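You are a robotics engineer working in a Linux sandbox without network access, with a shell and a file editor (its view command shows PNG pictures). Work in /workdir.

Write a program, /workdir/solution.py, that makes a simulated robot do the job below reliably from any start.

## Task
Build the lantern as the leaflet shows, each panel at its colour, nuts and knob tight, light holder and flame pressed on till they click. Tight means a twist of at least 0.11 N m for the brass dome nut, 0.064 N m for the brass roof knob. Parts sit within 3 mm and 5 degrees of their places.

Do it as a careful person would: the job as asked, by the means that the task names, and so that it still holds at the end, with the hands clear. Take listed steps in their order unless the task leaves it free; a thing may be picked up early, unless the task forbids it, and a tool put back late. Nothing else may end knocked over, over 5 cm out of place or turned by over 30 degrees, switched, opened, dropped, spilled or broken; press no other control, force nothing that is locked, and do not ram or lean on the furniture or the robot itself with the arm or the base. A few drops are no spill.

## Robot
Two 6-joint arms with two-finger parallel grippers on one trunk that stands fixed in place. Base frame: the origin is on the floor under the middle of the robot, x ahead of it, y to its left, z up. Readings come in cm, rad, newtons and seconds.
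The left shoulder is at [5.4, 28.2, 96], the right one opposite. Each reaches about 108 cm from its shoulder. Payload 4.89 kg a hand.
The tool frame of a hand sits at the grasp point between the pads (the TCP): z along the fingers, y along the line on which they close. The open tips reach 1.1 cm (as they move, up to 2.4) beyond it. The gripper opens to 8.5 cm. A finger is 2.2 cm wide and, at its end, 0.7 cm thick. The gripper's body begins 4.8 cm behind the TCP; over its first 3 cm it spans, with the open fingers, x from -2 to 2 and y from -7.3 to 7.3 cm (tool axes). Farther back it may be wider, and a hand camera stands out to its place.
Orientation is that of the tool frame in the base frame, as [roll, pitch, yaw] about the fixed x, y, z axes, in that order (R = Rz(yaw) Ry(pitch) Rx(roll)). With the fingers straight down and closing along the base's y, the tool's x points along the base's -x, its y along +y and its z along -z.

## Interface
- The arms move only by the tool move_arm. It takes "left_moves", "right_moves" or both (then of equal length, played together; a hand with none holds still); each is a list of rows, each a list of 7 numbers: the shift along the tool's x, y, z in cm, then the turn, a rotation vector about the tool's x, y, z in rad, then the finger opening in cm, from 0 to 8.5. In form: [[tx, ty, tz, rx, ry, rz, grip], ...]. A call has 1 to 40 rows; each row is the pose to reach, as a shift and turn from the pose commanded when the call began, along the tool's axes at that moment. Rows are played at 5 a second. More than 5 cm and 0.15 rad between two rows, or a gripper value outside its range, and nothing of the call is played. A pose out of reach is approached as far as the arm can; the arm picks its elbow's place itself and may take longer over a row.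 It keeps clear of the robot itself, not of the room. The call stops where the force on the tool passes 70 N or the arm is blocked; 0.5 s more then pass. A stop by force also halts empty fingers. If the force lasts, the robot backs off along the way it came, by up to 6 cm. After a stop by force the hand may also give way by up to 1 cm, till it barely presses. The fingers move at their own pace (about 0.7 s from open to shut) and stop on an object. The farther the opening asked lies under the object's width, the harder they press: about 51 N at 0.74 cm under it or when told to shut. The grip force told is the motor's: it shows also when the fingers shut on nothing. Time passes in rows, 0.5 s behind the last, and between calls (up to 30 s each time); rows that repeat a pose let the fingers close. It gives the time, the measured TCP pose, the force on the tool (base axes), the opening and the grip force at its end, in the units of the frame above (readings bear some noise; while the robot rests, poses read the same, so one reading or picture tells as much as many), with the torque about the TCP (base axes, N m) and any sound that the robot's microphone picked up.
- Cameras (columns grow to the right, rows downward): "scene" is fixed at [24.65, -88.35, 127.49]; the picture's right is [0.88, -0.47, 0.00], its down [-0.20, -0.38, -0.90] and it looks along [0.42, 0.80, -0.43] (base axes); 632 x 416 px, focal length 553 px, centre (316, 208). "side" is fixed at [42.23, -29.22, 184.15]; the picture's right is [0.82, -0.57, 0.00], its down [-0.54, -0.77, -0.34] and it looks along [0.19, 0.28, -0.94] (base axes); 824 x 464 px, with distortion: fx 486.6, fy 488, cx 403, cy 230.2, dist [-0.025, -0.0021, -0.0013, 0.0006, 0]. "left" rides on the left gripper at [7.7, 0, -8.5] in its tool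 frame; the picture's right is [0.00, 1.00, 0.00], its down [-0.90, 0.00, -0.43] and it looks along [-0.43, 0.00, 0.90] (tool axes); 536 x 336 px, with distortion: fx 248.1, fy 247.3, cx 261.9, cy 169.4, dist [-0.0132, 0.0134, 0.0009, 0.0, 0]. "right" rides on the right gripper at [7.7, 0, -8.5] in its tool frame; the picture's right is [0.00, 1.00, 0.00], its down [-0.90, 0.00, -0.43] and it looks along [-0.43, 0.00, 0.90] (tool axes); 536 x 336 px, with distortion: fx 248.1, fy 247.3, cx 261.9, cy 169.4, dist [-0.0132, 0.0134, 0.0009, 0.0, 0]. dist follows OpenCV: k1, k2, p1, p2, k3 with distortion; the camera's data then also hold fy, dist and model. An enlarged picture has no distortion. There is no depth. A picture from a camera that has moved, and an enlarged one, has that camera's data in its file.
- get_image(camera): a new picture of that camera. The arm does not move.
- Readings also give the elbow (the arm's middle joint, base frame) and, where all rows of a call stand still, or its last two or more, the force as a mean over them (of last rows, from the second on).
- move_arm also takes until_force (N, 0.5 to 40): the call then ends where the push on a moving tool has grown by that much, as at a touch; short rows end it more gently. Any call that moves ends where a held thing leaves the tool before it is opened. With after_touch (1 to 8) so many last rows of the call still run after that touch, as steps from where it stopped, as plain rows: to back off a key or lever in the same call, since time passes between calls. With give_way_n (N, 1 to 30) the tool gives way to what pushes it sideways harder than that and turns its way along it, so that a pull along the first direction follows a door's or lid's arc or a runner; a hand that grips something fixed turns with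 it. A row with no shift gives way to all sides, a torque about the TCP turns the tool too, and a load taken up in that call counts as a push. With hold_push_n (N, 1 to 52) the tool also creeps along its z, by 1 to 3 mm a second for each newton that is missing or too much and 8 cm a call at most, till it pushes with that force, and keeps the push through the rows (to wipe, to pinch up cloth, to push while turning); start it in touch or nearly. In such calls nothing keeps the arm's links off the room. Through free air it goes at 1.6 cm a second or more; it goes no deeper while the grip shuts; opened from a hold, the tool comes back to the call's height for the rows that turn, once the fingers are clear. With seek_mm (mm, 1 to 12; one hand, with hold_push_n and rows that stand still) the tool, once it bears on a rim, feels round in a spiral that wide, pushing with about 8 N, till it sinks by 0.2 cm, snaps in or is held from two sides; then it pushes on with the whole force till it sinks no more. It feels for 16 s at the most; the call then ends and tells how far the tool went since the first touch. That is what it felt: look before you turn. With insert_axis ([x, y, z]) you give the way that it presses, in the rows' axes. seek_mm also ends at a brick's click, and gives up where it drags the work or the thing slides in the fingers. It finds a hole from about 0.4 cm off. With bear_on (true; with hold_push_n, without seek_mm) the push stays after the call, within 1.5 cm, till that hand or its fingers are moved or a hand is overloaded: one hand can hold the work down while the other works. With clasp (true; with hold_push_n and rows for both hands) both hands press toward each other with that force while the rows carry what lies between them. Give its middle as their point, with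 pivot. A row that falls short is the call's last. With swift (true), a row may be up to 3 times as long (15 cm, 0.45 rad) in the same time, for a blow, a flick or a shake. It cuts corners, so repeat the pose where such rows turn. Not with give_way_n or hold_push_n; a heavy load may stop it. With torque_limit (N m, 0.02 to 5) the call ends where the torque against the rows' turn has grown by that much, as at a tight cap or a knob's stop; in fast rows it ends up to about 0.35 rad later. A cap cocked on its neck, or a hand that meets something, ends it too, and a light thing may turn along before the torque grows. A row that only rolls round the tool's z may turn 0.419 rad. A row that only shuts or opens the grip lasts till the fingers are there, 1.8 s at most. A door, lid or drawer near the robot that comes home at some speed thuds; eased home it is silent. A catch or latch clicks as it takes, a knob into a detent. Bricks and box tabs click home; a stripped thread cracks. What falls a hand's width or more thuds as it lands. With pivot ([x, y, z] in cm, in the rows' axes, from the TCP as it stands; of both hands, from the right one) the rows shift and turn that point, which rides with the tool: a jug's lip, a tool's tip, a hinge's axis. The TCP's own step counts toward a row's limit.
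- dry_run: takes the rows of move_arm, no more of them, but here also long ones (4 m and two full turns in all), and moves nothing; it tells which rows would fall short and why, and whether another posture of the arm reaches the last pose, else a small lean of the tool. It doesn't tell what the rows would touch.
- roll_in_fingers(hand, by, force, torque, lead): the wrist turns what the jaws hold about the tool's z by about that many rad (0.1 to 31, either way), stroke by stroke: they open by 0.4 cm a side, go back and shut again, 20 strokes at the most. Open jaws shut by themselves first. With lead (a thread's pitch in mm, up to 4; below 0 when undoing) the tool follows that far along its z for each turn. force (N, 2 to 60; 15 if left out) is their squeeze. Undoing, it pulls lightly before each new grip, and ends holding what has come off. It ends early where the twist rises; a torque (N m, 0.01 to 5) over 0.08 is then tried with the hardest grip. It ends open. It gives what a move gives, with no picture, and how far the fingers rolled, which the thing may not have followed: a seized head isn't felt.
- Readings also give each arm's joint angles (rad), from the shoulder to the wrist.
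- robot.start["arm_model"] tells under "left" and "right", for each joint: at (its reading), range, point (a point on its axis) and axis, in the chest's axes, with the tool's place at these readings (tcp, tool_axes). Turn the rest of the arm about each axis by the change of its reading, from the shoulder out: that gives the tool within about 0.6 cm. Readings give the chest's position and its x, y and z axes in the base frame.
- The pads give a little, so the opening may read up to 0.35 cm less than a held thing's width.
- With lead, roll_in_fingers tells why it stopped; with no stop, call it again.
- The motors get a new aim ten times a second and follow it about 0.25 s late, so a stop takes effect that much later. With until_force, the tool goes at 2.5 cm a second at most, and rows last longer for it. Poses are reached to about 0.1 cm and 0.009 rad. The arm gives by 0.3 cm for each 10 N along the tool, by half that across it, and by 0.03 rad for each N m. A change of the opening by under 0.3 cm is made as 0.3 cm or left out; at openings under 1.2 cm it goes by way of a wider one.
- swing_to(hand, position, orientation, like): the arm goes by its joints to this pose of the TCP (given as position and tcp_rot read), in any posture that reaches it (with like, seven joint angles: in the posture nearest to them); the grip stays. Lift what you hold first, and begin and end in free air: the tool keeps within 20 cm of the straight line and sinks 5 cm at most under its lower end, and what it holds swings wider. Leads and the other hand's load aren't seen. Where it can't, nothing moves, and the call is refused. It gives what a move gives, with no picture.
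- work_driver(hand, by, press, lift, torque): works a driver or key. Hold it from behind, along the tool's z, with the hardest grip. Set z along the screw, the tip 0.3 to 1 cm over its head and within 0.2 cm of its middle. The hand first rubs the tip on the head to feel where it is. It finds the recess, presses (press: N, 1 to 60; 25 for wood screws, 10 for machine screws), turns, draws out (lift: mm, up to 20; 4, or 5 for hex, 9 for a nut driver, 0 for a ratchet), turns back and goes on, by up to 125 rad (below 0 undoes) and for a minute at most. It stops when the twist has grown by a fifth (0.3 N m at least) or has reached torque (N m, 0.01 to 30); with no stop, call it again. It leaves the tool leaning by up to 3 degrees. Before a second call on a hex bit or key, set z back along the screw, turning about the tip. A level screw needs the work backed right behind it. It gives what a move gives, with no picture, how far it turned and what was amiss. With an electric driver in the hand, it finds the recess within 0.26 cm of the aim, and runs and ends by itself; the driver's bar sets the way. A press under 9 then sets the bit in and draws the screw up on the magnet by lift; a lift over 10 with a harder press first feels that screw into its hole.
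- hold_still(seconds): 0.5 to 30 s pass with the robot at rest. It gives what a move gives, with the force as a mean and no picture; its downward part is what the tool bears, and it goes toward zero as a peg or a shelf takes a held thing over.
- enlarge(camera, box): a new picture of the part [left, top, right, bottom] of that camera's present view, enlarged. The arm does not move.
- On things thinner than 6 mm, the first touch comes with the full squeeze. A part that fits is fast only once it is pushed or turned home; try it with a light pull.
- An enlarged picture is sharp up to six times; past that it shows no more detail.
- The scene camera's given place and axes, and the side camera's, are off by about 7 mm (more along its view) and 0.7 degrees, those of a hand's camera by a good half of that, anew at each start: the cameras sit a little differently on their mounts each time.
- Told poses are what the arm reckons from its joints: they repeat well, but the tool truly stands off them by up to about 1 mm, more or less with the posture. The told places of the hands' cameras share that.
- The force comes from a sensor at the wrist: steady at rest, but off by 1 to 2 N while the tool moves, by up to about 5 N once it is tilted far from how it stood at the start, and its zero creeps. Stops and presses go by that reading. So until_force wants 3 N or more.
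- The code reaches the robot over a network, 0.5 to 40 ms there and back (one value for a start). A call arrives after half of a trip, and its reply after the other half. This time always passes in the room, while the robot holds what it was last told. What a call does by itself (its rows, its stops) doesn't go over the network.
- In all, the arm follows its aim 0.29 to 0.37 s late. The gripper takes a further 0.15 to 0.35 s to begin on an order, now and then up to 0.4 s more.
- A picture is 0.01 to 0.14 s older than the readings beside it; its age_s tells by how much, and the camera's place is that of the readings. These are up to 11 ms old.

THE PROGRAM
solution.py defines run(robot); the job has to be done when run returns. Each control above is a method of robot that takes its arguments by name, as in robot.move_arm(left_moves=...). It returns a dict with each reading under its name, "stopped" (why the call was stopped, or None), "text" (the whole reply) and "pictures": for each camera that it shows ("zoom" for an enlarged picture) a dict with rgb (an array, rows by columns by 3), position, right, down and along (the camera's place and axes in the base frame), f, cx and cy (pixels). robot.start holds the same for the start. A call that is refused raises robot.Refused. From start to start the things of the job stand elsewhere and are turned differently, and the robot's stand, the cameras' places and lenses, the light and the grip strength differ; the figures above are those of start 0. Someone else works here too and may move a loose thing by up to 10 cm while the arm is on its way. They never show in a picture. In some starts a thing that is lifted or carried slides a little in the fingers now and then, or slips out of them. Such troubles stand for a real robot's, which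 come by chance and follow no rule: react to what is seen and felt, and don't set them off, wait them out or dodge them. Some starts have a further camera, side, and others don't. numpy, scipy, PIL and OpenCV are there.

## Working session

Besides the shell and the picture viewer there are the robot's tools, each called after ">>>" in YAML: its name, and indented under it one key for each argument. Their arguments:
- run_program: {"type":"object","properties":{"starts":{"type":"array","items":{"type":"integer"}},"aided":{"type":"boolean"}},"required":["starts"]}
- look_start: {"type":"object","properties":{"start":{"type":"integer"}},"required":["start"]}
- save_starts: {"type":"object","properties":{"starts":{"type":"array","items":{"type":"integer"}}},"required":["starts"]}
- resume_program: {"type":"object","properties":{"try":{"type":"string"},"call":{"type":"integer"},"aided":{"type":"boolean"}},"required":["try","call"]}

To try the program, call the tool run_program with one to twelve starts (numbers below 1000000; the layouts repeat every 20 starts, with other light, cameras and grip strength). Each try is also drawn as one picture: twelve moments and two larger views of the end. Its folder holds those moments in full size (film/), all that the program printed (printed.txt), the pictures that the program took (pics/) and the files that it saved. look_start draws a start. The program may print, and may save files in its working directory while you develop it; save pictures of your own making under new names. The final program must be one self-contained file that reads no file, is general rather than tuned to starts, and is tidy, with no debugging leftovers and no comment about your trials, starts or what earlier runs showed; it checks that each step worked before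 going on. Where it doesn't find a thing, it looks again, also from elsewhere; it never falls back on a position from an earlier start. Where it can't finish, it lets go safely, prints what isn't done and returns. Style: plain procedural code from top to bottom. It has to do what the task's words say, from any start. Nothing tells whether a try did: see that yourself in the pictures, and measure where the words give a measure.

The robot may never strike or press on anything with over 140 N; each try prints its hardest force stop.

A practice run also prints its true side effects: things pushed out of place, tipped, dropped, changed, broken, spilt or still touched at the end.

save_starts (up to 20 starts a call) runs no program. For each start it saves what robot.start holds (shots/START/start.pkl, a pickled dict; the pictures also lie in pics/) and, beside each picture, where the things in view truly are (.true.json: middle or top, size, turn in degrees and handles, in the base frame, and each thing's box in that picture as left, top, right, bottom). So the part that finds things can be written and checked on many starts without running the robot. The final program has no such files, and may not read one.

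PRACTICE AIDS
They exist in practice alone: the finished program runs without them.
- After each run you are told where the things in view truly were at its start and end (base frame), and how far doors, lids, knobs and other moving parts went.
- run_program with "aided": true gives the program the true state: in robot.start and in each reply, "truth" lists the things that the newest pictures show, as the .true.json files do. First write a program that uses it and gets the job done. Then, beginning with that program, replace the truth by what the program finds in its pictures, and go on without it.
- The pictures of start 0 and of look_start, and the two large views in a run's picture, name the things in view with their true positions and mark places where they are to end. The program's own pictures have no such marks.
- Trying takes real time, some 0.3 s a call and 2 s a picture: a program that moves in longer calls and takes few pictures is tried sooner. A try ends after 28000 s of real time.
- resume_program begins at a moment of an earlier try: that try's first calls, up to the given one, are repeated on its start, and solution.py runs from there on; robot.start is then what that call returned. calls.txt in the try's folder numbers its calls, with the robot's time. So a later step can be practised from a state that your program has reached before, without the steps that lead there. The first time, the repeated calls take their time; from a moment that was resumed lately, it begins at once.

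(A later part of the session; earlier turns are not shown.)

```bash
cd /workdir && sed -n 1,380p src/handle.py
```

```text
# ---------------------------------------------------------------- getting about

BODY = [box((-5.4, 0), 3.0, (-11.7, -8.0)), box((0, 9.5), 1.7, (-11.3, -8.0)), box(3.8, 3.8, (-16.0, -10.0)),
        box(5.0, 5.0, (-30.0, -16.0))]  # the hand behind its knuckles, in tool axes
JOINT_RADIUS = 5.5
LOW = 5.0                               # a load this high over the trays clears all but the tall parts
OUTWARD = {'left': vec(0, 1, 0), 'right': vec(0, -1, 0)}


def hand_boxes(width):
    """Corners of boxes, in tool axes, that cover the hand at this opening; the two pads come first."""
    y, tip = width / 2, tip_reach(width)
    finger = box(1.15, (y, y + 0.9), (tip - 3.9, tip)), box(1.8, (y, y + 3.0), (-4.8, tip - 3.6))
    return np.array([piece * (1, side, 1) for piece in finger for side in (1, -1)] + [box(2.0, 6.5 + 0.1 * width, (-10.0, -4.8))] + BODY)


def filled(pieces):
    """Points all through the boxes round these pieces."""
    grids = [np.meshgrid(*[np.linspace(low, high, int((high - low) / 1.3) + 2) for low, high in zip(piece.min(0), piece.max(0))])
             for piece in pieces]
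    return np.concatenate([np.stack(grid, -1).reshape(-1, 3) for grid in grids])


def obstacles():
    """Points on the leaflet, the lantern and the tall loose parts."""
    leaflet = [S['leaflet'] + (z / 2, y, z) for y in range(-22, 23, 2) for z in range(0, 28, 2)]
    return np.concatenate([leaflet, apply(S['base'], filled(RIM + RODS + S['built'])), *S['things'].values()])


def box_gap(boxes, points):
    gaps = np.maximum(0, np.maximum(boxes.min(1)[:, None] - points, points - boxes.max(1)[:, None]))
    return float(np.sqrt((gaps ** 2).sum(2).min()))


def hand_gap(G, width, points):
    """How far a hand with its tool at G stays from these points."""
    return box_gap(hand_boxes(width), apply(inv(G), points))


def clearance(hand, G, width, points):
    """How far hand and wrist stay from these points and, the pads apart, from the table."""
    joints = posture(hand, G)[3]
    wrist = min(np.linalg.norm(points - joints[:, None], axis=2).min(), joints[:, 2].min() - TRAY) - JOINT_RADIUS
    return min(hand_gap(G, width, points), wrist, apply(G, hand_boxes(width)[2:])[..., 2].min() - TRAY)


def within_reach(hand, T):
    """T with the fingers tipped away from the shoulder as far as it takes to get there."""
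    axis = np.cross(level(bearing(T[:3, 3] - S['shoulder', hand])), UP)
    tipped = [shifted(T, np.r_[0, 0, 0, a * axis]) for a in np.arange(0, 0.9, 0.05)]
    return next((M for M in tipped if posture(hand, M)[0] > 0.6), tipped[-1])


def skyline():
    return TABLE + max(piece[:, 2].max() for piece in RODS + S['built'])


def safe_height(hand, T):
    """The TCP height at which the hand, turned like T, and its load pass over everything."""
    lowest_point = (np.r_[hand_boxes(0.0), hand_boxes(8.5)] @ T[2, :3]).min() - 1.3
    if S['held', hand]:
        kind, H = S['held', hand]
        lowest_point = min(lowest_point, lowest(kind, T @ H) - T[2, 3] - 3.0)
    return skyline() - lowest_point


def above(hand, T, height=0.0):
    """A pose over T in which the hand and its load clear everything."""
    M = T
    for _ in range(2):
        height = max(T[2, 3], height, safe_height(hand, M))
        M = within_reach(hand, at_height(T, height))
    return M


def keep_low(hand, T):
    """Takes a load toward T close over the table, where it has not far to fall, while the way is clear. True if it gets there."""
    (kind, H), start, tall, base = S['held', hand], S['aim', hand], obstacles(), S['base'][:3, 3]
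    if lowest(kind, start @ H) > TRAY + LOW + 1.5:
        return False
    direct = norm((T[:3, 3] - base)[:2]) > 9 and lowest(kind, T @ H) < TRAY + LOW + 1.5
    stop = T[:3, 3] if direct else base + (2, np.copysign(17, start[1, 3] - base[1]), 0)
    legs = [raised(G, TRAY + LOW - lowest(kind, G @ H)) for G in (start, frame(stop, start[:3, :3]), frame(stop, T[:3, :3]))]
    way = []
    for A, B in zip([legs[0]] + legs, legs):
        poses = between(hand, A, B, 1.5, 0.14)
        clear = [reachable(hand, G) and lowest(kind, G @ H) > TRAY + LOW - 2 and clearance(hand, G, opening(hand), tall) > 1.5
                 and box_gap(corners_of(kind)[None], apply(inv(G @ H), tall)) > 2.0 for G in poses]
        way += poses[:(clear + [False]).index(False)][-1:]
        if not all(clear):
            direct = False
            break
    if way:
        go(hand, *way)
    return direct


def travel(hand, T, grip=None, alone=True):
    """Up, across and down to T. Unless the hands are to meet, the other one gets out of the way first."""
    if alone:
        park(OTHER[hand])
    if not (S['held', hand] and keep_low(hand, T)):
        start = S['aim', hand]
        height = max(safe_height(hand, M) for M in [start] + between(hand, start, T, 200, 0.3))
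        if start[2, 3] < height - 0.2:
            go(hand, above(hand, start, height))
        go(hand, above(hand, T, height), grip=grip)
    if norm(S['aim', hand] - T) > 0.01:
        go(hand, T)


def park(hand):
    """Takes a hand to its own side; with a load it stays over the table."""
    place = S['leaflet'] - (14, 0, 0) + 34 * OUTWARD[hand] if S['held', hand] else vec(50, 0, 0) + 49 * OUTWARD[hand]
    home = within_reach(hand, at_height(down(place), 108))
    if norm(S['aim', hand] - home) > 0.5:
        travel(hand, home, alone=False)


def lower(hand, distance, limit=4.0, step=0.3, way=-UP):
    """Goes straight down, or along way, until something is felt. Returns how much of the distance is left."""
    goal = S['aim', hand][:3, 3] + distance * way
    for _ in range(int(np.ceil(distance / step / 40))):
        start = S['aim', hand]
        left = (goal - start[:3, 3]) @ way
        shifts = np.linspace(0, left, int(abs(left) / step) + 2)[1:41]
        if play(hand, [frame(d * way) @ start for d in shifts], until_force=limit)['stopped']:
            break
    return float((goal - tcp(hand)[:3, 3]) @ way)


def settle(hand, T, tolerance=0.04):
    """Works off what the hand, or the foot of its load, is left beside where the pose T would have it."""
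    point = S['held', hand][1][:3, 3] if S['held', hand] else np.zeros(3)
    for _ in range(5):
        miss = (apply(T, point) - apply(tcp(hand), point)) * (1, 1, 0)
        if norm(miss) < tolerance:
            break
        there = frame(miss) @ S['aim', hand]
        play(hand, [raised(there, 0.2), there])


def ease(hand):
    """Lifts the hand until it no longer presses."""
    for _ in range(4):
        if force(hand)[2] > 2.5:
            play(hand, [raised(S['aim', hand], 0.03 * force(hand)[2])] * 2)
    S['aim', hand] = frame(tcp(hand)[:3, 3], S['aim', hand][:3, :3])


def set_fingers(hand, width):
    S['grip', hand] = min(8.5, width)
    play(hand, [S['aim', hand]] * 3)


def let_go(hand, spare=1.2):
    if S['held', hand]:
        part_with(hand)
    set_fingers(hand, opening(hand) + spare)


# ---------------------------------------------------------------- looking for things

# Expected errors of a pose, and how far the edges are sought in each round when it is only roughly known.
FIRM, LOOSE, ASKEW = (0.3, 0.3, 0.15, 0.01, 0.01, 0.03), (0.6, 0.6, 0.5, 0.06, 0.06, 0.25), (0.6, 0.6, 0.6, 0.3, 0.3, 0.3)
COARSE = (0.8, 0.6, 0.4, 0.25, 0.15, 0.08, 0.05)
LOOK_ALIKES = ('flame', 'nut', 'knob')
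# Where the hands look from: x and y from where the base stood, and the height.
LOOKOUTS = {'right': [(-8, -27, 104), (-17, -36, 106), (2, -32, 100), (-14, -6, 106), (-14, 20, 104), (-10, -52, 106)],
            'left': [(-13, 32, 110), (-20, 22, 110), (-4, 34, 104), (-18, 44, 108), (-12, 6, 106)]}
SPACES = {'right': [(-14, -30, 106), (-10, -48, 106), (-14, 4, 106)], 'left': [(-12, 6, 106), (-16, 20, 108)]}


def lookout(hand, place):
    return within_reach(hand, down(S['leaflet'] * (1, 1, 0) - (14.5, 0, 0) + place))


def lookouts(kind):
    """Hands and tool poses from which to survey the table, beginning where this part is laid out."""
    if 'leaflet' not in S:
        return [('right', down(p)) for p in ((62, -14, 110), (72, -20, 104), (58, -30, 112), (62, 0, 108))]
    hands = ('left', 'right') if kind in ('post', *SIDES) else ('right', 'left')
    return [(hand, lookout(hand, place)) for hand in hands for place in LOOKOUTS[hand]]


def hand_for(p):
    """The hand that is to look closely at this place: the right one, unless the left gets there more easily."""
    slack = {hand: posture(hand, down(p + 8 * UP))[0] for hand in OTHER}
    return 'right' if slack['right'] > min(2.0, slack['left']) else 'left'


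def alike(kind):
    return LOOK_ALIKES if kind in LOOK_ALIKES else (kind,)


def is_loose(kind, T):
    """False for parts of the lantern, drawings on the leaflet, places out of reach, and where nothing would bear a part."""
    if 'leaflet' not in S:
        return True
    p = middle(kind, T)
    over, high = np.abs(apply(inv(S['base']), p)[:2]).max() < 7, lowest(kind, T) > TABLE + (2.5 if kind == 'frame' else 1.3)
    on_leaflet = p[0] > S['leaflet'][0] - 1.0 and abs(p[1] - S['leaflet'][1]) < 24
    built = any(norm(p - middle(other, S['base'] @ P)) < 1.8 for other, P in S['done'] if other in alike(kind))
    return (over == high or over and size_of(kind) > 5) and not (on_leaflet or built) and posture(hand_for(p), down(p))[0] > -12


def take_stock(view, kinds):
    """Notes where tall parts stand, as the hands have to keep clear of them."""
    for kind in kinds:
        found = detect(view, kind, STANDING[kind], on_level(view, view['centre'], GROUND), 24)
        for n, T in enumerate([T for score, T in found if score > (0.6 if kind == 'roof' else 0.45) and is_loose(kind, T)][:4 if kind == 'post' else 1]):
            S['things'][kind, n] = apply(T, filled([corners_of(kind)]))


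def strike_off(kind, T):
    """Forgets where a part stood that is about to be taken; of a post, the pin that it stood on remains."""
    for (other, n), points in list(S['things'].items()):
        if other == kind and (kind != 'post' or norm(points.mean(0) - middle(kind, T)) < 2.5):
            del S['things'][kind, n]
            if kind == 'post':
                S['things']['pin', n] = vec(*points.mean(0)[:2], TRAY) + box(0.4, 0.4, (0, 2))


def survey(hand, T):
    """A wide view from this pose."""
    travel(hand, T, grip=None if S['held', hand] else 8.5)
    view = look(hand)
    S.setdefault(('grey', hand), table_grey([view]))
    if hand == 'right' and ('roof', 0) in S['things']:
        take_stock(view, ['roof'])
    return view


def likely(view, kind, centre, radius, least):
    """The few poses round centre in which the view seems most to show the part. After trouble it may lie anyhow, also on the lantern."""
    fallen = (S['attempt'] > 0 or least < 0.4) and 'leaflet' in S
    rests = [T for group in (STANDING, LYING, FALLEN, PROPPED)[:4 if fallen else 2] for T in group.get(kind, [])]
    areas = [(vec(*centre[:2], GROUND), radius, 3)]
    if fallen and norm((S['base'][:3, 3] - centre)[:2]) < radius + 5:
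        areas += [(apply(S['base'], z * UP), 4, 1) for z in (BASE_FLOOR, 4.2, FRAME_TOP)]
    found = []
    for place, reach, count in areas:
        hits = [(score - 0.1 * norm((middle(kind, T) - centre)[:2]) / radius, T)
                for score, T in detect(view, kind, rests, place, reach) if score > least and is_loose(kind, T)]
        found += sorted(hits, key=lambda hit: -hit[0])[:count]
    return [T for _, T in sorted(found, key=lambda hit: -hit[0])]


def spot(kind, least):
    """Yields likely poses of a loose part: first near where it was last, then wherever a hand's camera can see."""
    if S['last'] is not None:
        last, p = S['last'], middle(kind, S['last'])
        hand = hand_for(p)
        for yaw in (0.0, 1.6, -1.6):
            T = above(hand, down(p, bearing(p - S['shoulder', hand]) + yaw), skyline() + 9)
            yield from likely(survey(hand, T), kind, p, 13, least)
        yield last
    for hand, T in lookouts(kind):
        view = survey(hand, T)
        yield from likely(view, kind, on_level(view, view['centre'], GROUND), 26, least)


def examine(kind, guess, half):
    """Measures a part, which is within half of the guess, from close by. Returns how sure that is, its pose and the views."""
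    p = middle(kind, guess)
    hand, views, found = hand_for(p), [], [(0.0, kind, guess)]
    for yaw in (QUARTER, 0.0):
        travel(hand, above(hand, down(p, yaw)), grip=None if S['held', hand] else 8.5)
        views.append(look(hand, p, size_of(kind) + half))
    floor = vec(*p[:2], lowest(kind, guess))
    for other in alike(kind):
        ways = [(FALLEN, LOOSE)] if kind in LOOK_ALIKES else [(STANDING, ASKEW), (FALLEN, ASKEW), (PROPPED, ASKEW)]
        for rests, spread in [(STANDING, LOOSE), (LYING, ASKEW)] + ways:
            for _, T in match(views, other, rests[other], floor, half)[:1] if other in rests else ():
                share, T = measure(other, T, views, spread, COARSE)
                usual = (0.04 if kind in LOOK_ALIKES else 0.1) * (rests is STANDING and spread is LOOSE)
                found.append(((share + agreement(other, T, views) + usual) * (share > 0.25), other, T))
    quality, other, T = max(found, key=lambda f: f[0])
    if kind == 'post':
        T = turned_over(kind, T) if T[2, 2] < 0 else T
        T = measure(kind, by_notches(T, views), views, LOOSE)[1] if T[2, 2] > 0.85 else T
    if kind == 'nut' and T[2, 2] > 0.9 and shows_bore(T, views):
        T = measure(kind, turned_over(kind, T), views, LOOSE)[1]
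    if norm(T[:3, 2] - UP) * min(size_of(kind), 7) < (0.5 if kind in SIDES or kind in LOOK_ALIKES else 0.25):
        T = frame(middle(kind, T) - middle(kind, flatten(T))) @ flatten(T)
    return quality * (other == kind), by_strip(kind, T, views) if kind in SIDES and T[2, 2] < 0.97 else T, views


def locate(kind):
    """Finds a loose part. Returns its pose and close views of it."""
    for least, enough in ((0.45, 0.9), (0.32, 0.75)):
        tried, best = [], (enough, None, None)
        for guess in spot(kind, least):
            if all(norm(middle(kind, guess) - p) > 1.0 for p in tried):
                tried.append(middle(kind, guess))
                quality, T, views = examine(kind, guess, max(2.2, 0.6 * size_of(kind)))
                quality -= 0.1 * sum(norm(G[:3, 3] - middle(kind, T)) < size_of(kind) + 3 for G in S['failed'][1:])
                if quality > best[0] and is_loose(kind, T):
                    best = quality, T, views
                if best[0] > 1.1:
                    break
        if best[1] is not None:
            return best[1:]
    raise Trouble('the %s is not to be found' % kind)


def calibrate(hand, kind, floor=None):
    """Finds how the hand's camera really sits, from views all round of one part, which may stand at a known height. Returns its pose."""
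    for guess in spot(kind, 0.4):
        target = middle(kind, guess)
        ahead = bearing(target - S['shoulder', hand])
        views = []
        for yaw, lean in ((1.5, 0), (1.2, 0.4), (0, 0.45), (-1.2, 0.4), (-1.5, 0), (0, 0)):
            T = down(target, ahead + yaw, lean)
            T[:3, 3] -= T[:3, 2] * (safe_height(hand, T) + 0.5 - target[2]) / np.cos(lean)
            travel(hand, within_reach(hand, T))
            views.append(look(hand, target, size_of(kind) + 0.5))
        matches = match(views[-1:], kind, STANDING[kind], vec(*target[:2], guess[2, 3]), 2.0)
        start = at_height(matches[0][1] if matches else guess, floor or GROUND)
        x, share = fit(MODELS[kind], lambda x, view: inv(view['told'] @ shifted(np.eye(4), x)) @ shifted(start, np.r_[x[6:9], 0, 0, x[9]]),
                       [0.4] * 3 + [0.01] * 3 + [1.0, 1.0, 0.002 if floor else 0.4, 0.15], views, (1.4, 1.2, 1.0, 0.8, 0.6, 0.4, 0.25, 0.15, 0.1, 0.06))
        if share > 0.5:
            S['fix', hand] = shifted(np.eye(4), x)
            return shifted(start, np.r_[x[6:9], 0, 0, x[9]])
    raise Trouble('the %s is not to be found' % kind)


# ---------------------------------------------------------------- choosing a grip

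# Where a standing part is gripped: its width there, and the height of the fingertips over its foot.
GRIPS = {'holder': (4.5, 0.3), 'light': (3.8, 1.0), 'flame': (1.28, 0.3), 'post': (2.2, 7.8), 'frame': (3.81, -0.2),
         'nut': (1.75, 0.3), 'roof': (2.36, 2.9), 'knob': (2.2, 0.6)}
# A part on its side: its width, how far from its foot it is gripped, and the tilt from which it rights itself when stood up.
SIDE_GRIPS = {'flame': (1.28, 0.8, 0.2), 'nut': (1.75, 1.1, 0.25), 'knob': (2.2, 1.7, 0.05), 'light': (3.8, 1.4, 0.5),
              'post': (2.2, 9.5, 0.0), 'roof': (7.38, 0.9, 0.7)}
# A panel by its faces: the lean of the fingers in its plane, and how far aside and how high their tips are.
FACE_GRIPS = [(0, 0, 7.9), (0.3, -1.2, 8.0), (0.6, -2.3, 8.1), (0, 1.8, 9.0), (0, 0, 9.8), (1.05, 2.0, 5.5), (0.9, 2.0, 5.5), (1.2, 2.0, 5.5),
              (QUARTER, 2.0, 5.0), (2.1, 2.0, 4.5), (2.6, 1.5, 3.6), (np.pi, 0, 4.0), (np.pi, 0, 2.2), (0.6, 1.5, 8.0)]
BESIDE_PANEL = np.concatenate([filled([box(1.1, (3.9, 6.1), (0, POST_HEIGHT)), box(0.3, (4.7, 5.3), (0, ROD_TOP - BASE_FLOOR))]) * (1, side, 1)
                               for side in (1, -1)])                    # its posts and their rods, in a panel's frame
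MOST_LEAN = 1.05                        # beyond this the hand's body would touch the table
PANEL_WIDTH = 8.6                       # a little more than the jaws open by themselves


def tips_at(p, yaw, lean, width):
    """The tool pose that puts the middle of the fingertips at p."""
    return down(p, yaw, lean) @ frame((0, 0, -tip_reach(width)))


def face_grips():
    """Costs and tool poses, in a panel's frame, of the grips on its faces."""
    return [(0.08 * n, tips_at((0, -side * y, z), camera * side * QUARTER, camera * lean, 0.3))
            for n, (lean, y, z) in enumerate(FACE_GRIPS) for side in ((1, -1) if y else (1,)) for camera in (1, -1)]


def edge_grips(kind, T):
    """Costs and tool poses that put one fingertip on the top beside a flat panel, and the other just over it."""
    floor, grips = TABLE if lowest(kind, T) < TABLE + 3 else lowest(kind, T), []
    for side in (1, -1):
        near, far = (apply(T, (0, side * y, PANEL_HEIGHT / 2)) for y in (PANEL_WIDTH / 2, -PANEL_WIDTH / 2))
        across, tilt = level(bearing(far - near)), np.arcsin(min(0.6, (far[2] + 0.65 - floor) / 8.5))
        tip = vec(*near[:2], floor) - 0.5 * across
        R = rot(tilt * np.cross(across, UP))
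        centre = tip + R @ (4.25 * across)
        grips += [(2 * tilt + 0.3 * abs(near[2] - floor), frame(centre, R) @ tips_at((0, 0, 0), bearing(across) + a, 0, 8.5)) for a in (QUARTER, -QUARTER)]
    return grips


def side_grips(kind, T, yaw):
    """Ways to grip a part that has fallen with its foot toward yaw: leaning over its head to stand it up, or else just to move it."""
    (width, along, slack), tilt = SIDE_GRIPS[kind], float(np.arccos(np.clip(T[2, 2], -1, 1)))
    P = frame(R=rz(yaw + np.pi) @ rot([0, tilt, 0]))
    P = frame(middle(kind, T) - middle(kind, P)) @ P
    best, p = np.clip(tilt - MOST_LEAN - slack, 0, 0.6), apply(P, along * UP)
    p[2] = max(lowest(kind, P) + 0.12, p[2] - 1.8)
    small = kind in LOOK_ALIKES and tilt < 2.8
    leans = [(lean, camera) for lean in {best, 0.0, 0.35, -0.35, 0.7, -0.6, 0.9, -0.9} for camera in (1, -1)]
    grips = [(2 * abs(skew) + 0.2 * abs(lean - best) + 1.2 * (tilt - lean > MOST_LEAN + slack + 0.01 or camera < 0 and kind != 'post'), P,
```

```bash
cd /workdir && sed -n 381,743p src/handle.py
```

```text
              tips_at(p + 1.1 * abs(np.sin(lean)) * UP, yaw + skew + np.pi * (camera < 0), camera * lean, width), width)
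             for lean, camera in leans for skew in (0, 0.15, -0.15) + (0.4, -0.4, 0.7, -0.7) * small]
    length, p = np.ptp(corners_of(kind)[:, 2]), vec(*middle(kind, P)[:2], p[2])
    return grips + [(2.2 + 0.3 * abs(lean), P, tips_at(p + 1.1 * abs(np.sin(lean)) * UP, yaw + camera * QUARTER, lean, length), length)
                    for lean, camera in leans if small]                 # by its ends


def ways_to_grip(kind, T):
    """The ways to close the fingers on a part at rest: (cost, the part's pose, the tool's pose, the width gripped)."""
    if kind in SIDES:
        by_faces = [(cost, T, T @ G, 0.3) for cost, G in face_grips()] if abs(T[2, 0]) < 0.92 else []
        return by_faces + [(cost + 2, T, G, PANEL_WIDTH) for cost, G in edge_grips(kind, T) if abs(T[2, 0]) > 0.85]
    if T[2, 2] < 0.85 and kind in SIDE_GRIPS:
        ends = [T, turned_over(kind, T)] if kind == 'post' and T[2, 2] < 0.15 else [T]
        return [grip for P in ends for turn in (np.arange(12) * np.pi / 6 if P[2, 2] < -0.97 else [0])
                for grip in side_grips(kind, P, bearing(-P[:3, 2]) + turn)]
    width, height = GRIPS[kind]
    if kind == 'frame':
        return [(0.0, T, T @ tips_at(5.1 * level(a) + height * UP, a + b, 0, width), width) for a in SIDES.values() for b in (QUARTER, -QUARTER)]
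    yaws = SIDES.values() if kind in ('post', 'roof') else np.arange(24) * np.pi / 12
    return [(abs(lean), T, T @ tips_at((height + 0.9 * abs(lean)) * UP, a, lean, width), width) for a in yaws for lean in (0, 0.4, -0.4, 0.75, -0.75)]


def is_ready(hand, kind, H, goals):
    """Whether a part that sits in this hand at H can be brought straight to one of the goals. The left hand sets only panels."""
    if kind in SIDES:
        suits = H[2, 2] < -0.8 and hand_gap(inv(H), 1.5, BESIDE_PANEL) > 0.1
    else:
        slid = kind in LOOK_ALIKES and apply(inv(H), tip_reach(1.5) * UP)[2] > GRIPS[kind][1] + 0.6
        suits = hand == 'right' and H[2, 2] < -0.95 and not slid
    return suits and any(reachable(hand, raised(T @ inv(H), 2.5)) for T in goals)


def detour(hand, kind, H, width, goals):
    """The cost of the handling that is still needed with a part that sits in this hand at H."""
    if is_ready(hand, kind, H, goals):
        return 0.1 * min(abs(posture(hand, T @ inv(H))[2]) for T in goals)
    if kind in SIDES:
        giving = apply(inv(H), filled(hand_boxes(width)))
        return 1.5 if hand == 'left' and all(hand_gap(G, 2.4, giving) > 0.3 for _, G in face_grips()[:2]) else 3.5
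    return 1.5 + 0.3 * (hand == 'left')


def way_out(G):
    """The direction from which the fingers come: from above, unless they close aslant."""
    return UP if abs(G[2, 1]) < 0.05 else -G[:3, 2]


def choose_grip(kind, T, views, goals):
    """The grip that leaves most room and least work. Returns the hand, the part's pose, the tool's, the width and the opening, or None."""
    floor, tall = lowest(kind, T), obstacles()
    rooms = [room(view, vec(*middle(kind, T)[:2], floor + 0.6), size_of(kind) + 4, (kind, T)) for view in views]
    options = [(cost + detour(hand, kind, inv(G) @ P, width, goals) + 0.05 * abs(posture(hand, G)[2]) + 0.5 * max(0, G[:3, 2] @ OUTWARD[hand])
                + sum(norm(G - other) < 1.0 for other in S['failed']), hand, P, G, width)
               for cost, P, G, width in ways_to_grip(kind, T) for hand in OTHER if G[2, 2] < 0.05 and reachable(hand, G, frame(3 * way_out(G)) @ G)]
    least, best = np.inf, None
    for cost, hand, P, G, width in sorted(options, key=lambda option: option[0]):
        for spare in (1.4, 0.7) if cost < least else ():
            gap = min(8.5, width + spare)
            free = min(clearance(hand, frame(d * way_out(G)) @ G, gap, tall) for d in (0, 3, 7, 11))
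            tips = apply(G, filled(hand_boxes(gap)[:2]))
            tips = tips[tips[:, 2] < floor + 1.8]
            bare = np.mean([np.clip(distance(tips).min(), -0.7, 0.7) for distance in rooms]) if len(tips) else 0.7
            total = cost + 0.4 * (1.4 - spare) + 0.7 - bare + 1.5 * max(0, 0.8 - free)
            if free > 0.05 and total < least:
                least, best = total, (hand, P, G, width, gap)
    return best


# ---------------------------------------------------------------- taking, handing over and putting down

def is_slack(hand, kind):
    """Whether the fingers press on nothing. The tea light is held too gently to tell."""
    return kind != 'light' and S['now'][hand + '_gripper_force'] < 2.0


def close_on(hand, kind, T, G, width):
    """Shuts the fingers on the part at T. The hand is near G, and the pads draw the part in line with them."""
    set_fingers(hand, width - 0.14 if kind == 'light' else 8.2 if width == PANEL_WIDTH else 0.0)      # the tea light's shell is thin
    if abs(opening(hand) - width) > 0.27 or is_slack(hand, kind):
        raise Trouble('the fingers did not close on the %s' % kind)
    miss, H, tips = inv(tcp(hand)) @ G, inv(G) @ T, frame(tip_reach(width) * UP)
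    if abs(H[1, 2]) < 0.9:
        H = tips @ frame(R=rot(np.arcsin(H[1, 2]) * unit(np.cross((0, 1, 0), H[:3, 2])))) @ inv(tips) @ H
    S['held', hand] = kind, frame(miss[:3, 3] * (1, 0, 1), rot(rotvec(miss[:3, :3]) * (0, 1, 0))) @ H
    S['width', hand] = opening(hand)


def straddle(hand, kind, T):
    """Rubs the lower fingertip along the top against a flat panel, which spreads the jaws, and lays the other one down beyond it.

    Returns the poses of the panel and the tool.
    """
    start = S['aim', hand]
    side = np.sign(start[2, 1])
    across, tilt = level(bearing(side * start[:3, 1])), np.arcsin(abs(start[2, 1]))
    tip = frame(apply(start, (0, -4.25 * side, tip_reach(8.5))))
    near, far = sorted((apply(T, (0, y, PANEL_HEIGHT / 2)) - tip[:3, 3] for y in (PANEL_WIDTH / 2, -PANEL_WIDTH / 2)), key=across.dot)
    way, turn = 1.0 + max(0.0, near[2]) * np.tan(tilt), tilt - np.arcsin(np.clip(far[2] - 0.3, 0, 5) / 8.5)

    def slid(distance, turn):
        return frame(distance * across) @ shifted(tip, np.r_[0, 0, 0, turn * np.cross(UP, across)]) @ inv(tip) @ start

    go(hand, slid(way, 0), step=0.2)
    play(hand, [slid(way, 0)] * 8 + [slid(way + 1.3 * t, turn * np.clip(1.6 * t - 0.5, 0, 1)) for t in np.linspace(0, 1, 26)],
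         hold_push_n=max(1.0, 6 + force(hand)[2]))
    G = tcp(hand)
    return frame(((apply(G, tip_reach(8.5) * UP) - middle(kind, T)) @ across) * across) @ T, G


def nudge(kind, T):
    """Pushes a part that the fingers cannot get round aside with their tips, rather to where there is more room."""
    p, tall, options = middle(kind, T), obstacles(), []
    turns = bearing(S['base'][:3, 0]) + np.arange(24) * np.pi / 12
    for way in map(level, turns[::2]):
        behind = vec(*p[:2], lowest(kind, T) + 0.15) + (((apply(T, corners_of(kind)) - p) @ way).min() - 1.5) * way
        space = box_gap(corners_of(kind)[None], apply(inv(T), tall - 2.5 * way))
        cost = sum(norm(apply(G, 2.4 * UP) - behind) < 1.5 for G in S['failed']) - min(space, 4) - 3 * way[0] * (p[0] < S['leaflet'][0] - 25)
        options += [(cost + abs(lean), tips_at(behind + 1.1 * abs(np.sin(lean)) * UP, yaw, lean, 0), way)
                    for yaw in turns for lean in (0, 0.4, -0.4, 0.8, -0.8)]
    for _, G, way in sorted(options, key=lambda option: option[0]):
        path = [frame(d * way) @ G for d in (0, 0.8, 1.6)] + [raised(G, d) for d in (4, 8, 12)]
        hand = next((hand for hand in OTHER if reachable(hand, *path) and all(clearance(hand, M, 0.0, tall) > 0.05 for M in path)), None)
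        if hand:
            S['failed'].append(G)
            travel(hand, raised(G, 3.0), grip=0.0)
            if lower(hand, 3.4, 3.0, 0.25) < 1.2:
                go(hand, raised(S['aim', hand], 0.1))
                lower(hand, 2.8, way=way)
            return True
    return False


def take(kind, T, views, goals):
    """Grips a part that was just measured, with whichever hand suits, and lifts it a little."""
    strike_off(kind, T)
    S['last'] = T
    choice, topples = choose_grip(kind, T, views, goals), kind in ('post', *SIDES) and T[2, 2] > 0.97
    if (choice is None or len(S['failed']) % 4 == 3) and not topples and nudge(kind, T) or choice is None:
        raise Trouble('the %s lies where no hand can take it' % kind)
    hand, T, G, width, gap = choice
    S['failed'].append(G)
    out, pads = way_out(G), apply(G, np.concatenate(hand_boxes(gap)[:2]))
    rest = 0.8 + (apply(T, corners_of(kind)) @ out).max() - (pads @ out).min()
    travel(hand, above(hand, frame(rest * out) @ G), grip=gap)
    S['around'] = [] if is_ready(hand, kind, inv(G) @ T, goals) or kind in SIDES else [(look(hand), middle(kind, T), (kind, T))]
    go(hand, frame(rest * out) @ G)
    sight = [look(hand, apply(G, (0, 0, 2)), min(size_of(kind), 5) + 1)]
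    share, now = measure(kind, T, sight, FIRM)
    if share < 0.25 or norm(now[:3, 3] - T[:3, 3]) > 0.5:
        raise Trouble('the %s is no longer where it was seen' % kind)
    now = measure(kind, now, views + sight * 2, FIRM, (0.2, 0.15, 0.08, 0.05))[1]
    deeper = 0.45 if pads[:, 2].min() < lowest(kind, T) + 0.15 and kind != 'frame' else 0.0      # then the tips feel for the top
    T, G = (frame(middle(kind, now) - middle(kind, T)) @ M for M in (T, G))
    settle(hand, frame(rest * out) @ G, 0.06)
    short = lower(hand, (S['aim', hand] - G)[:3, 3] @ out + deeper, 3.0, 0.2 if deeper else 0.35, -out)
    if short > deeper + max(0.0, lowest(kind, T) - pads[:, 2].min()) + min(0.15 + 0.15 * len(S['failed']), 0.7):
        raise Trouble('something is in the way of the fingers at the %s' % kind)
    if deeper or short > 0.15:
        go(hand, raised(S['aim', hand], 0.1))
    if width == PANEL_WIDTH:
        T, G = straddle(hand, kind, T)
    close_on(hand, kind, T, G, width)
    if lower(hand, 3.0, 4.0 if kind in LOOK_ALIKES else 25.0, 0.5, UP) > 1.5:
        let_go(hand)
        raise Trouble('the %s is stuck' % kind)
    S['failed'].pop()


def check_hold(hand, least=0.3):
    """Measures how the load sits in the fingers now; it may have slid down or tipped in them. Of a panel, only the edge would show."""
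    kind, H = S['held', hand]
    if opening(hand) < S['width', hand] - 0.25 or is_slack(hand, kind):
        raise Trouble('the %s slipped out of the fingers' % part_with(hand))
    if kind in SIDES:
        return H
    view = look(hand, middle(kind, tcp(hand) @ H), size_of(kind) + 1.0, past_load=False)
    pivot = frame((0, 0, 1.5), rot([0, np.arctan2(-tcp(hand)[2, 0], -tcp(hand)[2, 2]), 0]))      # its z is the way that things slide

    def refit(slide, tip, spread, reaches, bonus):
        def sits(x):
            return pivot @ shifted(frame(slide * UP, rot([0, tip, 0])), x) @ inv(pivot) @ H

        x, share = fit(MODELS[kind], lambda x, view: inv(eye(view)) @ view['tool'] @ sits(x), spread, [view], reaches)
        return share + bonus, share, sits(x * (1, 0, 1, 1, 1, 1))      # the pads keep it centred

    slides = np.arange(0, min(3.0, size_of(kind)), 0.7)
    tries = [refit(0, 0, (0.005, 0.15, 0.04, 0.005, 0.012, 0.02), COARSE[3:], 0.12)]
    if tries[0][1] < 0.75:
        tries += [refit(slide, 0, (0.005, 0.15, 0.5, 0.005, 0.012, 0.02), COARSE[1:], 0) for slide in slides]
    if max(share for _, share, _ in tries) < 0.4:
        tries += [refit(slide, tip, (0.05, 0.15, 0.5, 0.005, 0.15, 0.02), COARSE[1:], -0.1) for slide in slides[::2] for tip in (0, 0.15, -0.15)]
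    _, share, now = max(tries, key=lambda t: t[0])
    if share < least:
        raise Trouble('the %s does not sit in the fingers as it should' % kind)
    S['held', hand] = kind, now if share > 0.3 else H
    return S['held', hand][1]


def bring(hand, T, least=0.3):
    """Lowers the load to 2.5 over the pose T, looking how it sits. Returns the tool pose that would put it at T."""
    go(hand, raised(T @ inv(check_hold(hand, least)), 2.5))
    G = T @ inv(check_hold(hand, least))
    go(hand, raised(G, 2.5))
    return G


def ways_to_set_down(kind, H):
    """Costs and orientations of the tool that stand the load up, or else lay it down with its head to the robot."""
    angle = np.arctan2(H[0, 2], -H[2, 2])
    upright, flat = (np.clip(a, -MOST_LEAN, MOST_LEAN) for a in (-angle, np.copysign(QUARTER, angle) - angle))
    leans = [(0.0, -angle)] * int(abs(angle) < MOST_LEAN or kind == 'post') + [(4.0, flat)]
    if kind in SIDE_GRIPS and MOST_LEAN < abs(angle) < MOST_LEAN + SIDE_GRIPS[kind][2] + 0.12:
        leans.append((0.3, upright))
    if abs(H[1, 2]) > 0.9:              # held by its ends
        leans = [(4.0, 0.0)]
    turns = [(cost, down((0, 0, 0), yaw, lean)) for cost, lean in leans for yaw in np.arange(-np.pi, np.pi, np.pi / 10)]
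    return [(cost + (G @ H)[0, 2] * (cost > 1) + 0.1 * abs(bearing(-G[:3, 0])), G) for cost, G in turns]


def open_spaces(hand):
    """Yields wide views, with a point to begin at and the part that is gone from them: first the one from over where the load lay."""
    if S['around']:
        yield S['around'].pop()
    for place in SPACES[hand]:
        yield survey(hand, lookout(hand, place)), lookout(hand, place)[:3, 3], None


def free_place(hand):
    """A pose in which the load rests on a bare piece of top, back from the table's edge, that the right hand can get at."""
    (kind, H), tall, best = S['held', hand], obstacles(), (np.inf, None)
    ways = ways_to_set_down(kind, H)
    for view, point, gone in open_spaces(hand):
        centre = vec(*point[:2], TRAY)
        distance = room(view, centre, 30, gone)
        spots = ground(centre, 16, 1.0, TRAY).reshape(-1, 3)
        spots = spots[(spots[:, 0] > S['leaflet'][0] - 30.5) & (distance(spots) > 1.0)]
        options = []
        for cost, G in ways if len(spots) else ():
            G = frame(-vec(*middle(kind, G @ H)[:2], lowest(kind, G @ H))) @ G
            load, body = apply(G @ H, filled([corners_of(kind)])), apply(G, filled(hand_boxes(opening(hand) + 1.2)))
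            bare = np.min([distance(spots + (*xy, 0)) - margin for points, margin in ((load, 3.5), (body[body[:, 2] < 3.5], 0.8))
                           for xy in np.unique(np.round(points[:, :2]), axis=0)], 0)
            costs = cost + 1.5 * np.maximum(0, -bare) - 0.2 * np.minimum(bare, 2) + 0.02 * np.linalg.norm(spots - centre, axis=1) \
                + 0.06 * np.maximum(0, S['leaflet'][0] - 23 - spots[:, 0])
            options += [(c, frame(p) @ G, p) for c, p in zip(costs, spots)]
        for cost, G, p in sorted(options, key=lambda option: option[0]):
            if cost > best[0]:
                break
            if reachable(hand, G, raised(G, 10), spare=1.0) and reachable('right', down(p + 11 * UP), spare=2.5) and \
                    np.linalg.norm((tall - p)[:, :2], axis=1).min() > 5 and clearance(hand, raised(G, 1), opening(hand) + 1.2, tall) > 1.0:
                best = cost, G @ H
        if best[0] < 1.5 + min(cost for cost, _ in ways):
            break
    if best[1] is None:
        raise Trouble('there is no free place to put the %s' % kind)
    return best[1]


def set_down(hand):
    """Puts the load on a free place, upright if the grip allows."""
    kind = S['held', hand][0]
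    check_hold(hand, 0)
    T = free_place(hand)
    travel(hand, raised(T @ inv(S['held', hand][1]), LOW))
    bring(hand, T, 0)
    lower(hand, 5.0, 3.0, 0.25)
    let_go(hand)
    go(hand, raised(S['aim', hand] @ frame((0, 0, -5.0 if kind == 'post' else -3.5)), 0.5))


def meeting(giver, goals):
    """Where the other hand can take over a panel. Returns the panel's pose, the grip on it and tool poses to see its faces from."""
    (kind, H), taker, tall = S['held', giver], OTHER[giver], obstacles()
    giving = apply(inv(H), filled(hand_boxes(opening(giver) + 0.5)))
    grips = sorted(((cost + detour(taker, kind, inv(G), 0.3, goals) + sum(norm(G - other) < 1.0 for other in S['failed']), G)
                    for cost, G in face_grips() if hand_gap(G, 2.4, giving) > 0.3), key=lambda grip: grip[0])
    swings = [np.zeros(3)] + [a * level(b) for a in (0.3, 0.6, 0.9) for b in np.arange(8) * np.pi / 4]
    places = [(0.03 * back + 0.04 * up, vec(S['leaflet'][0] - back, S['base'][1, 3] + 14.5, skyline() + up)) for back in (19, 23, 27) for up in (2, 5, 9)]
    options = []
    for cost, grip in grips[:4]:
        for swing in swings:
            for yaw in np.arange(12) * np.pi / 6:
                P = frame(R=rot(swing)) @ down((0, 0, 0), yaw) @ inv(grip)
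                gives, takes = (P @ inv(H))[:3, 2], (P @ grip)[:3, 2]
                strain = 1.5 * norm(swing) + 2 * max(0, gives[2] + 0.4) + (gives - takes) @ OUTWARD[giver] - 0.3 * gives[0]
                options += [(cost + strain + extra, frame(p - middle(kind, P)) @ P, grip) for extra, p in places]
    for _, P, grip in sorted(options, key=lambda option: option[0]):
        own, G = [P @ inv(H) @ frame((0, 0, -d)) for d in (0, 10)], P @ grip
        if not (reachable(giver, *own, spare=1.0) and reachable(taker, G, G @ frame((0, 0, -7)), spare=1.0)):
            continue
        other = apply(P, giving)
        sights = [V for V in (G @ frame((0, 0, -7), rz(a)) for a in (QUARTER, -QUARTER))
                  if V[:3, 0] @ own[0][:3, 2] > -0.5 and reachable(taker, V) and abs(posture(taker, V)[2] - posture(taker, G)[2]) < 2
                  and clearance(taker, V, 2.4, other) > 1.5]
        if sights and min(clearance(giver, M, opening(giver), tall) for M in own) > 2 and min(clearance(taker, M, 2.4, tall) for M in [G] + sights) > 2:
            return P, grip, sights
    raise Trouble('the hands cannot meet to pass the %s panel' % kind)


def hand_over(giver, goals):
    """Passes a panel to the other hand."""
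    kind, H, taker = S['held', giver][0], check_hold(giver), OTHER[giver]
    T, grip, sights = meeting(giver, goals)
    near = T @ grip @ frame((0, 0, -7))
    aside = frame(22 * OUTWARD[taker]) @ near
    S['failed'].append(grip)
    travel(giver, T @ inv(H))
    travel(taker, aside, grip=2.4, alone=False)
    T, views = tcp(giver) @ check_hold(giver), []
    try:
        go(taker, near)
        for V in sights + [near]:
            go(taker, V)
            views.append(look(taker, middle(kind, T), 7.5))
            views[-1]['fingers'] += [apply(inv(eye(views[-1])) @ tcp(giver), piece) for piece in finger_shapes(opening(giver))]
        pads = frame(apply(tcp(giver), (0, 0, 1.5)), tcp(giver)[:3, :3])
        for tips in ((0,), (0.2, -0.2, 0.4, -0.4)):
            guesses = [raised(pads @ frame(R=rot([0, tip, 0])) @ inv(pads) @ T, -slide) for tip in tips for slide in (0, 1, 2, 3)]
            share, P = max((measure(kind, guess, views, ASKEW, COARSE) for guess in guesses), key=lambda m: m[0])
            if share > 0.6:
                break
        if share < 0.35:
            raise Trouble('the %s panel is not in the %s hand as it should be' % (kind, giver))
        S['held', giver] = kind, inv(tcp(giver)) @ P
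        if hand_gap(P @ grip, 2.4, apply(tcp(giver), filled(hand_boxes(opening(giver))))) < 0.1:
            raise Trouble('the %s panel has slid in the fingers' % kind)
        go(taker, P @ grip @ frame((0, 0, -5.5)))
        if lower(taker, 5.5, way=(P @ grip)[:3, 2]) > 1.0:
            raise Trouble('something is in the way of the fingers at the %s panel' % kind)
        close_on(taker, kind, P, P @ grip, 0.3)
        S['failed'].pop()
        let_go(giver, 2.0)
        if S['width', giver] > 8:       # the jaws open no wider, so the panel is drawn out of them lengthwise
            lower(taker, 8.0, 30.0, 0.5, P[:3, 2] * np.sign(grip[2, 3] - PANEL_HEIGHT / 2))
    finally:
        if S['held', taker]:
            go(giver, S['aim', giver] @ frame((0, 0, -10)))
            park(giver)
        else:
            set_fingers(taker, 2.4)
            go(taker, near, aside)


def carrier():
    return next((hand for hand in OTHER if S['held', hand]), None)


def fetch(kind, goals):
    """Gets a part into a hand so that it can be brought to one of the goals. Now and then, after trouble, it is gripped anew."""
    anew = S['attempt'] % 3 == 0 and carrier()
    for _ in range(8):
        hand = carrier()
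        if not hand:
            take(kind, *locate(kind), goals)
        elif is_ready(hand, *S['held', hand], goals) and not anew:
            return
        elif kind in SIDES:
            hand_over(hand, goals)
        else:
            set_down(hand)
        anew = False
    raise Trouble('the %s does not come to sit right in the hand' % kind)
```

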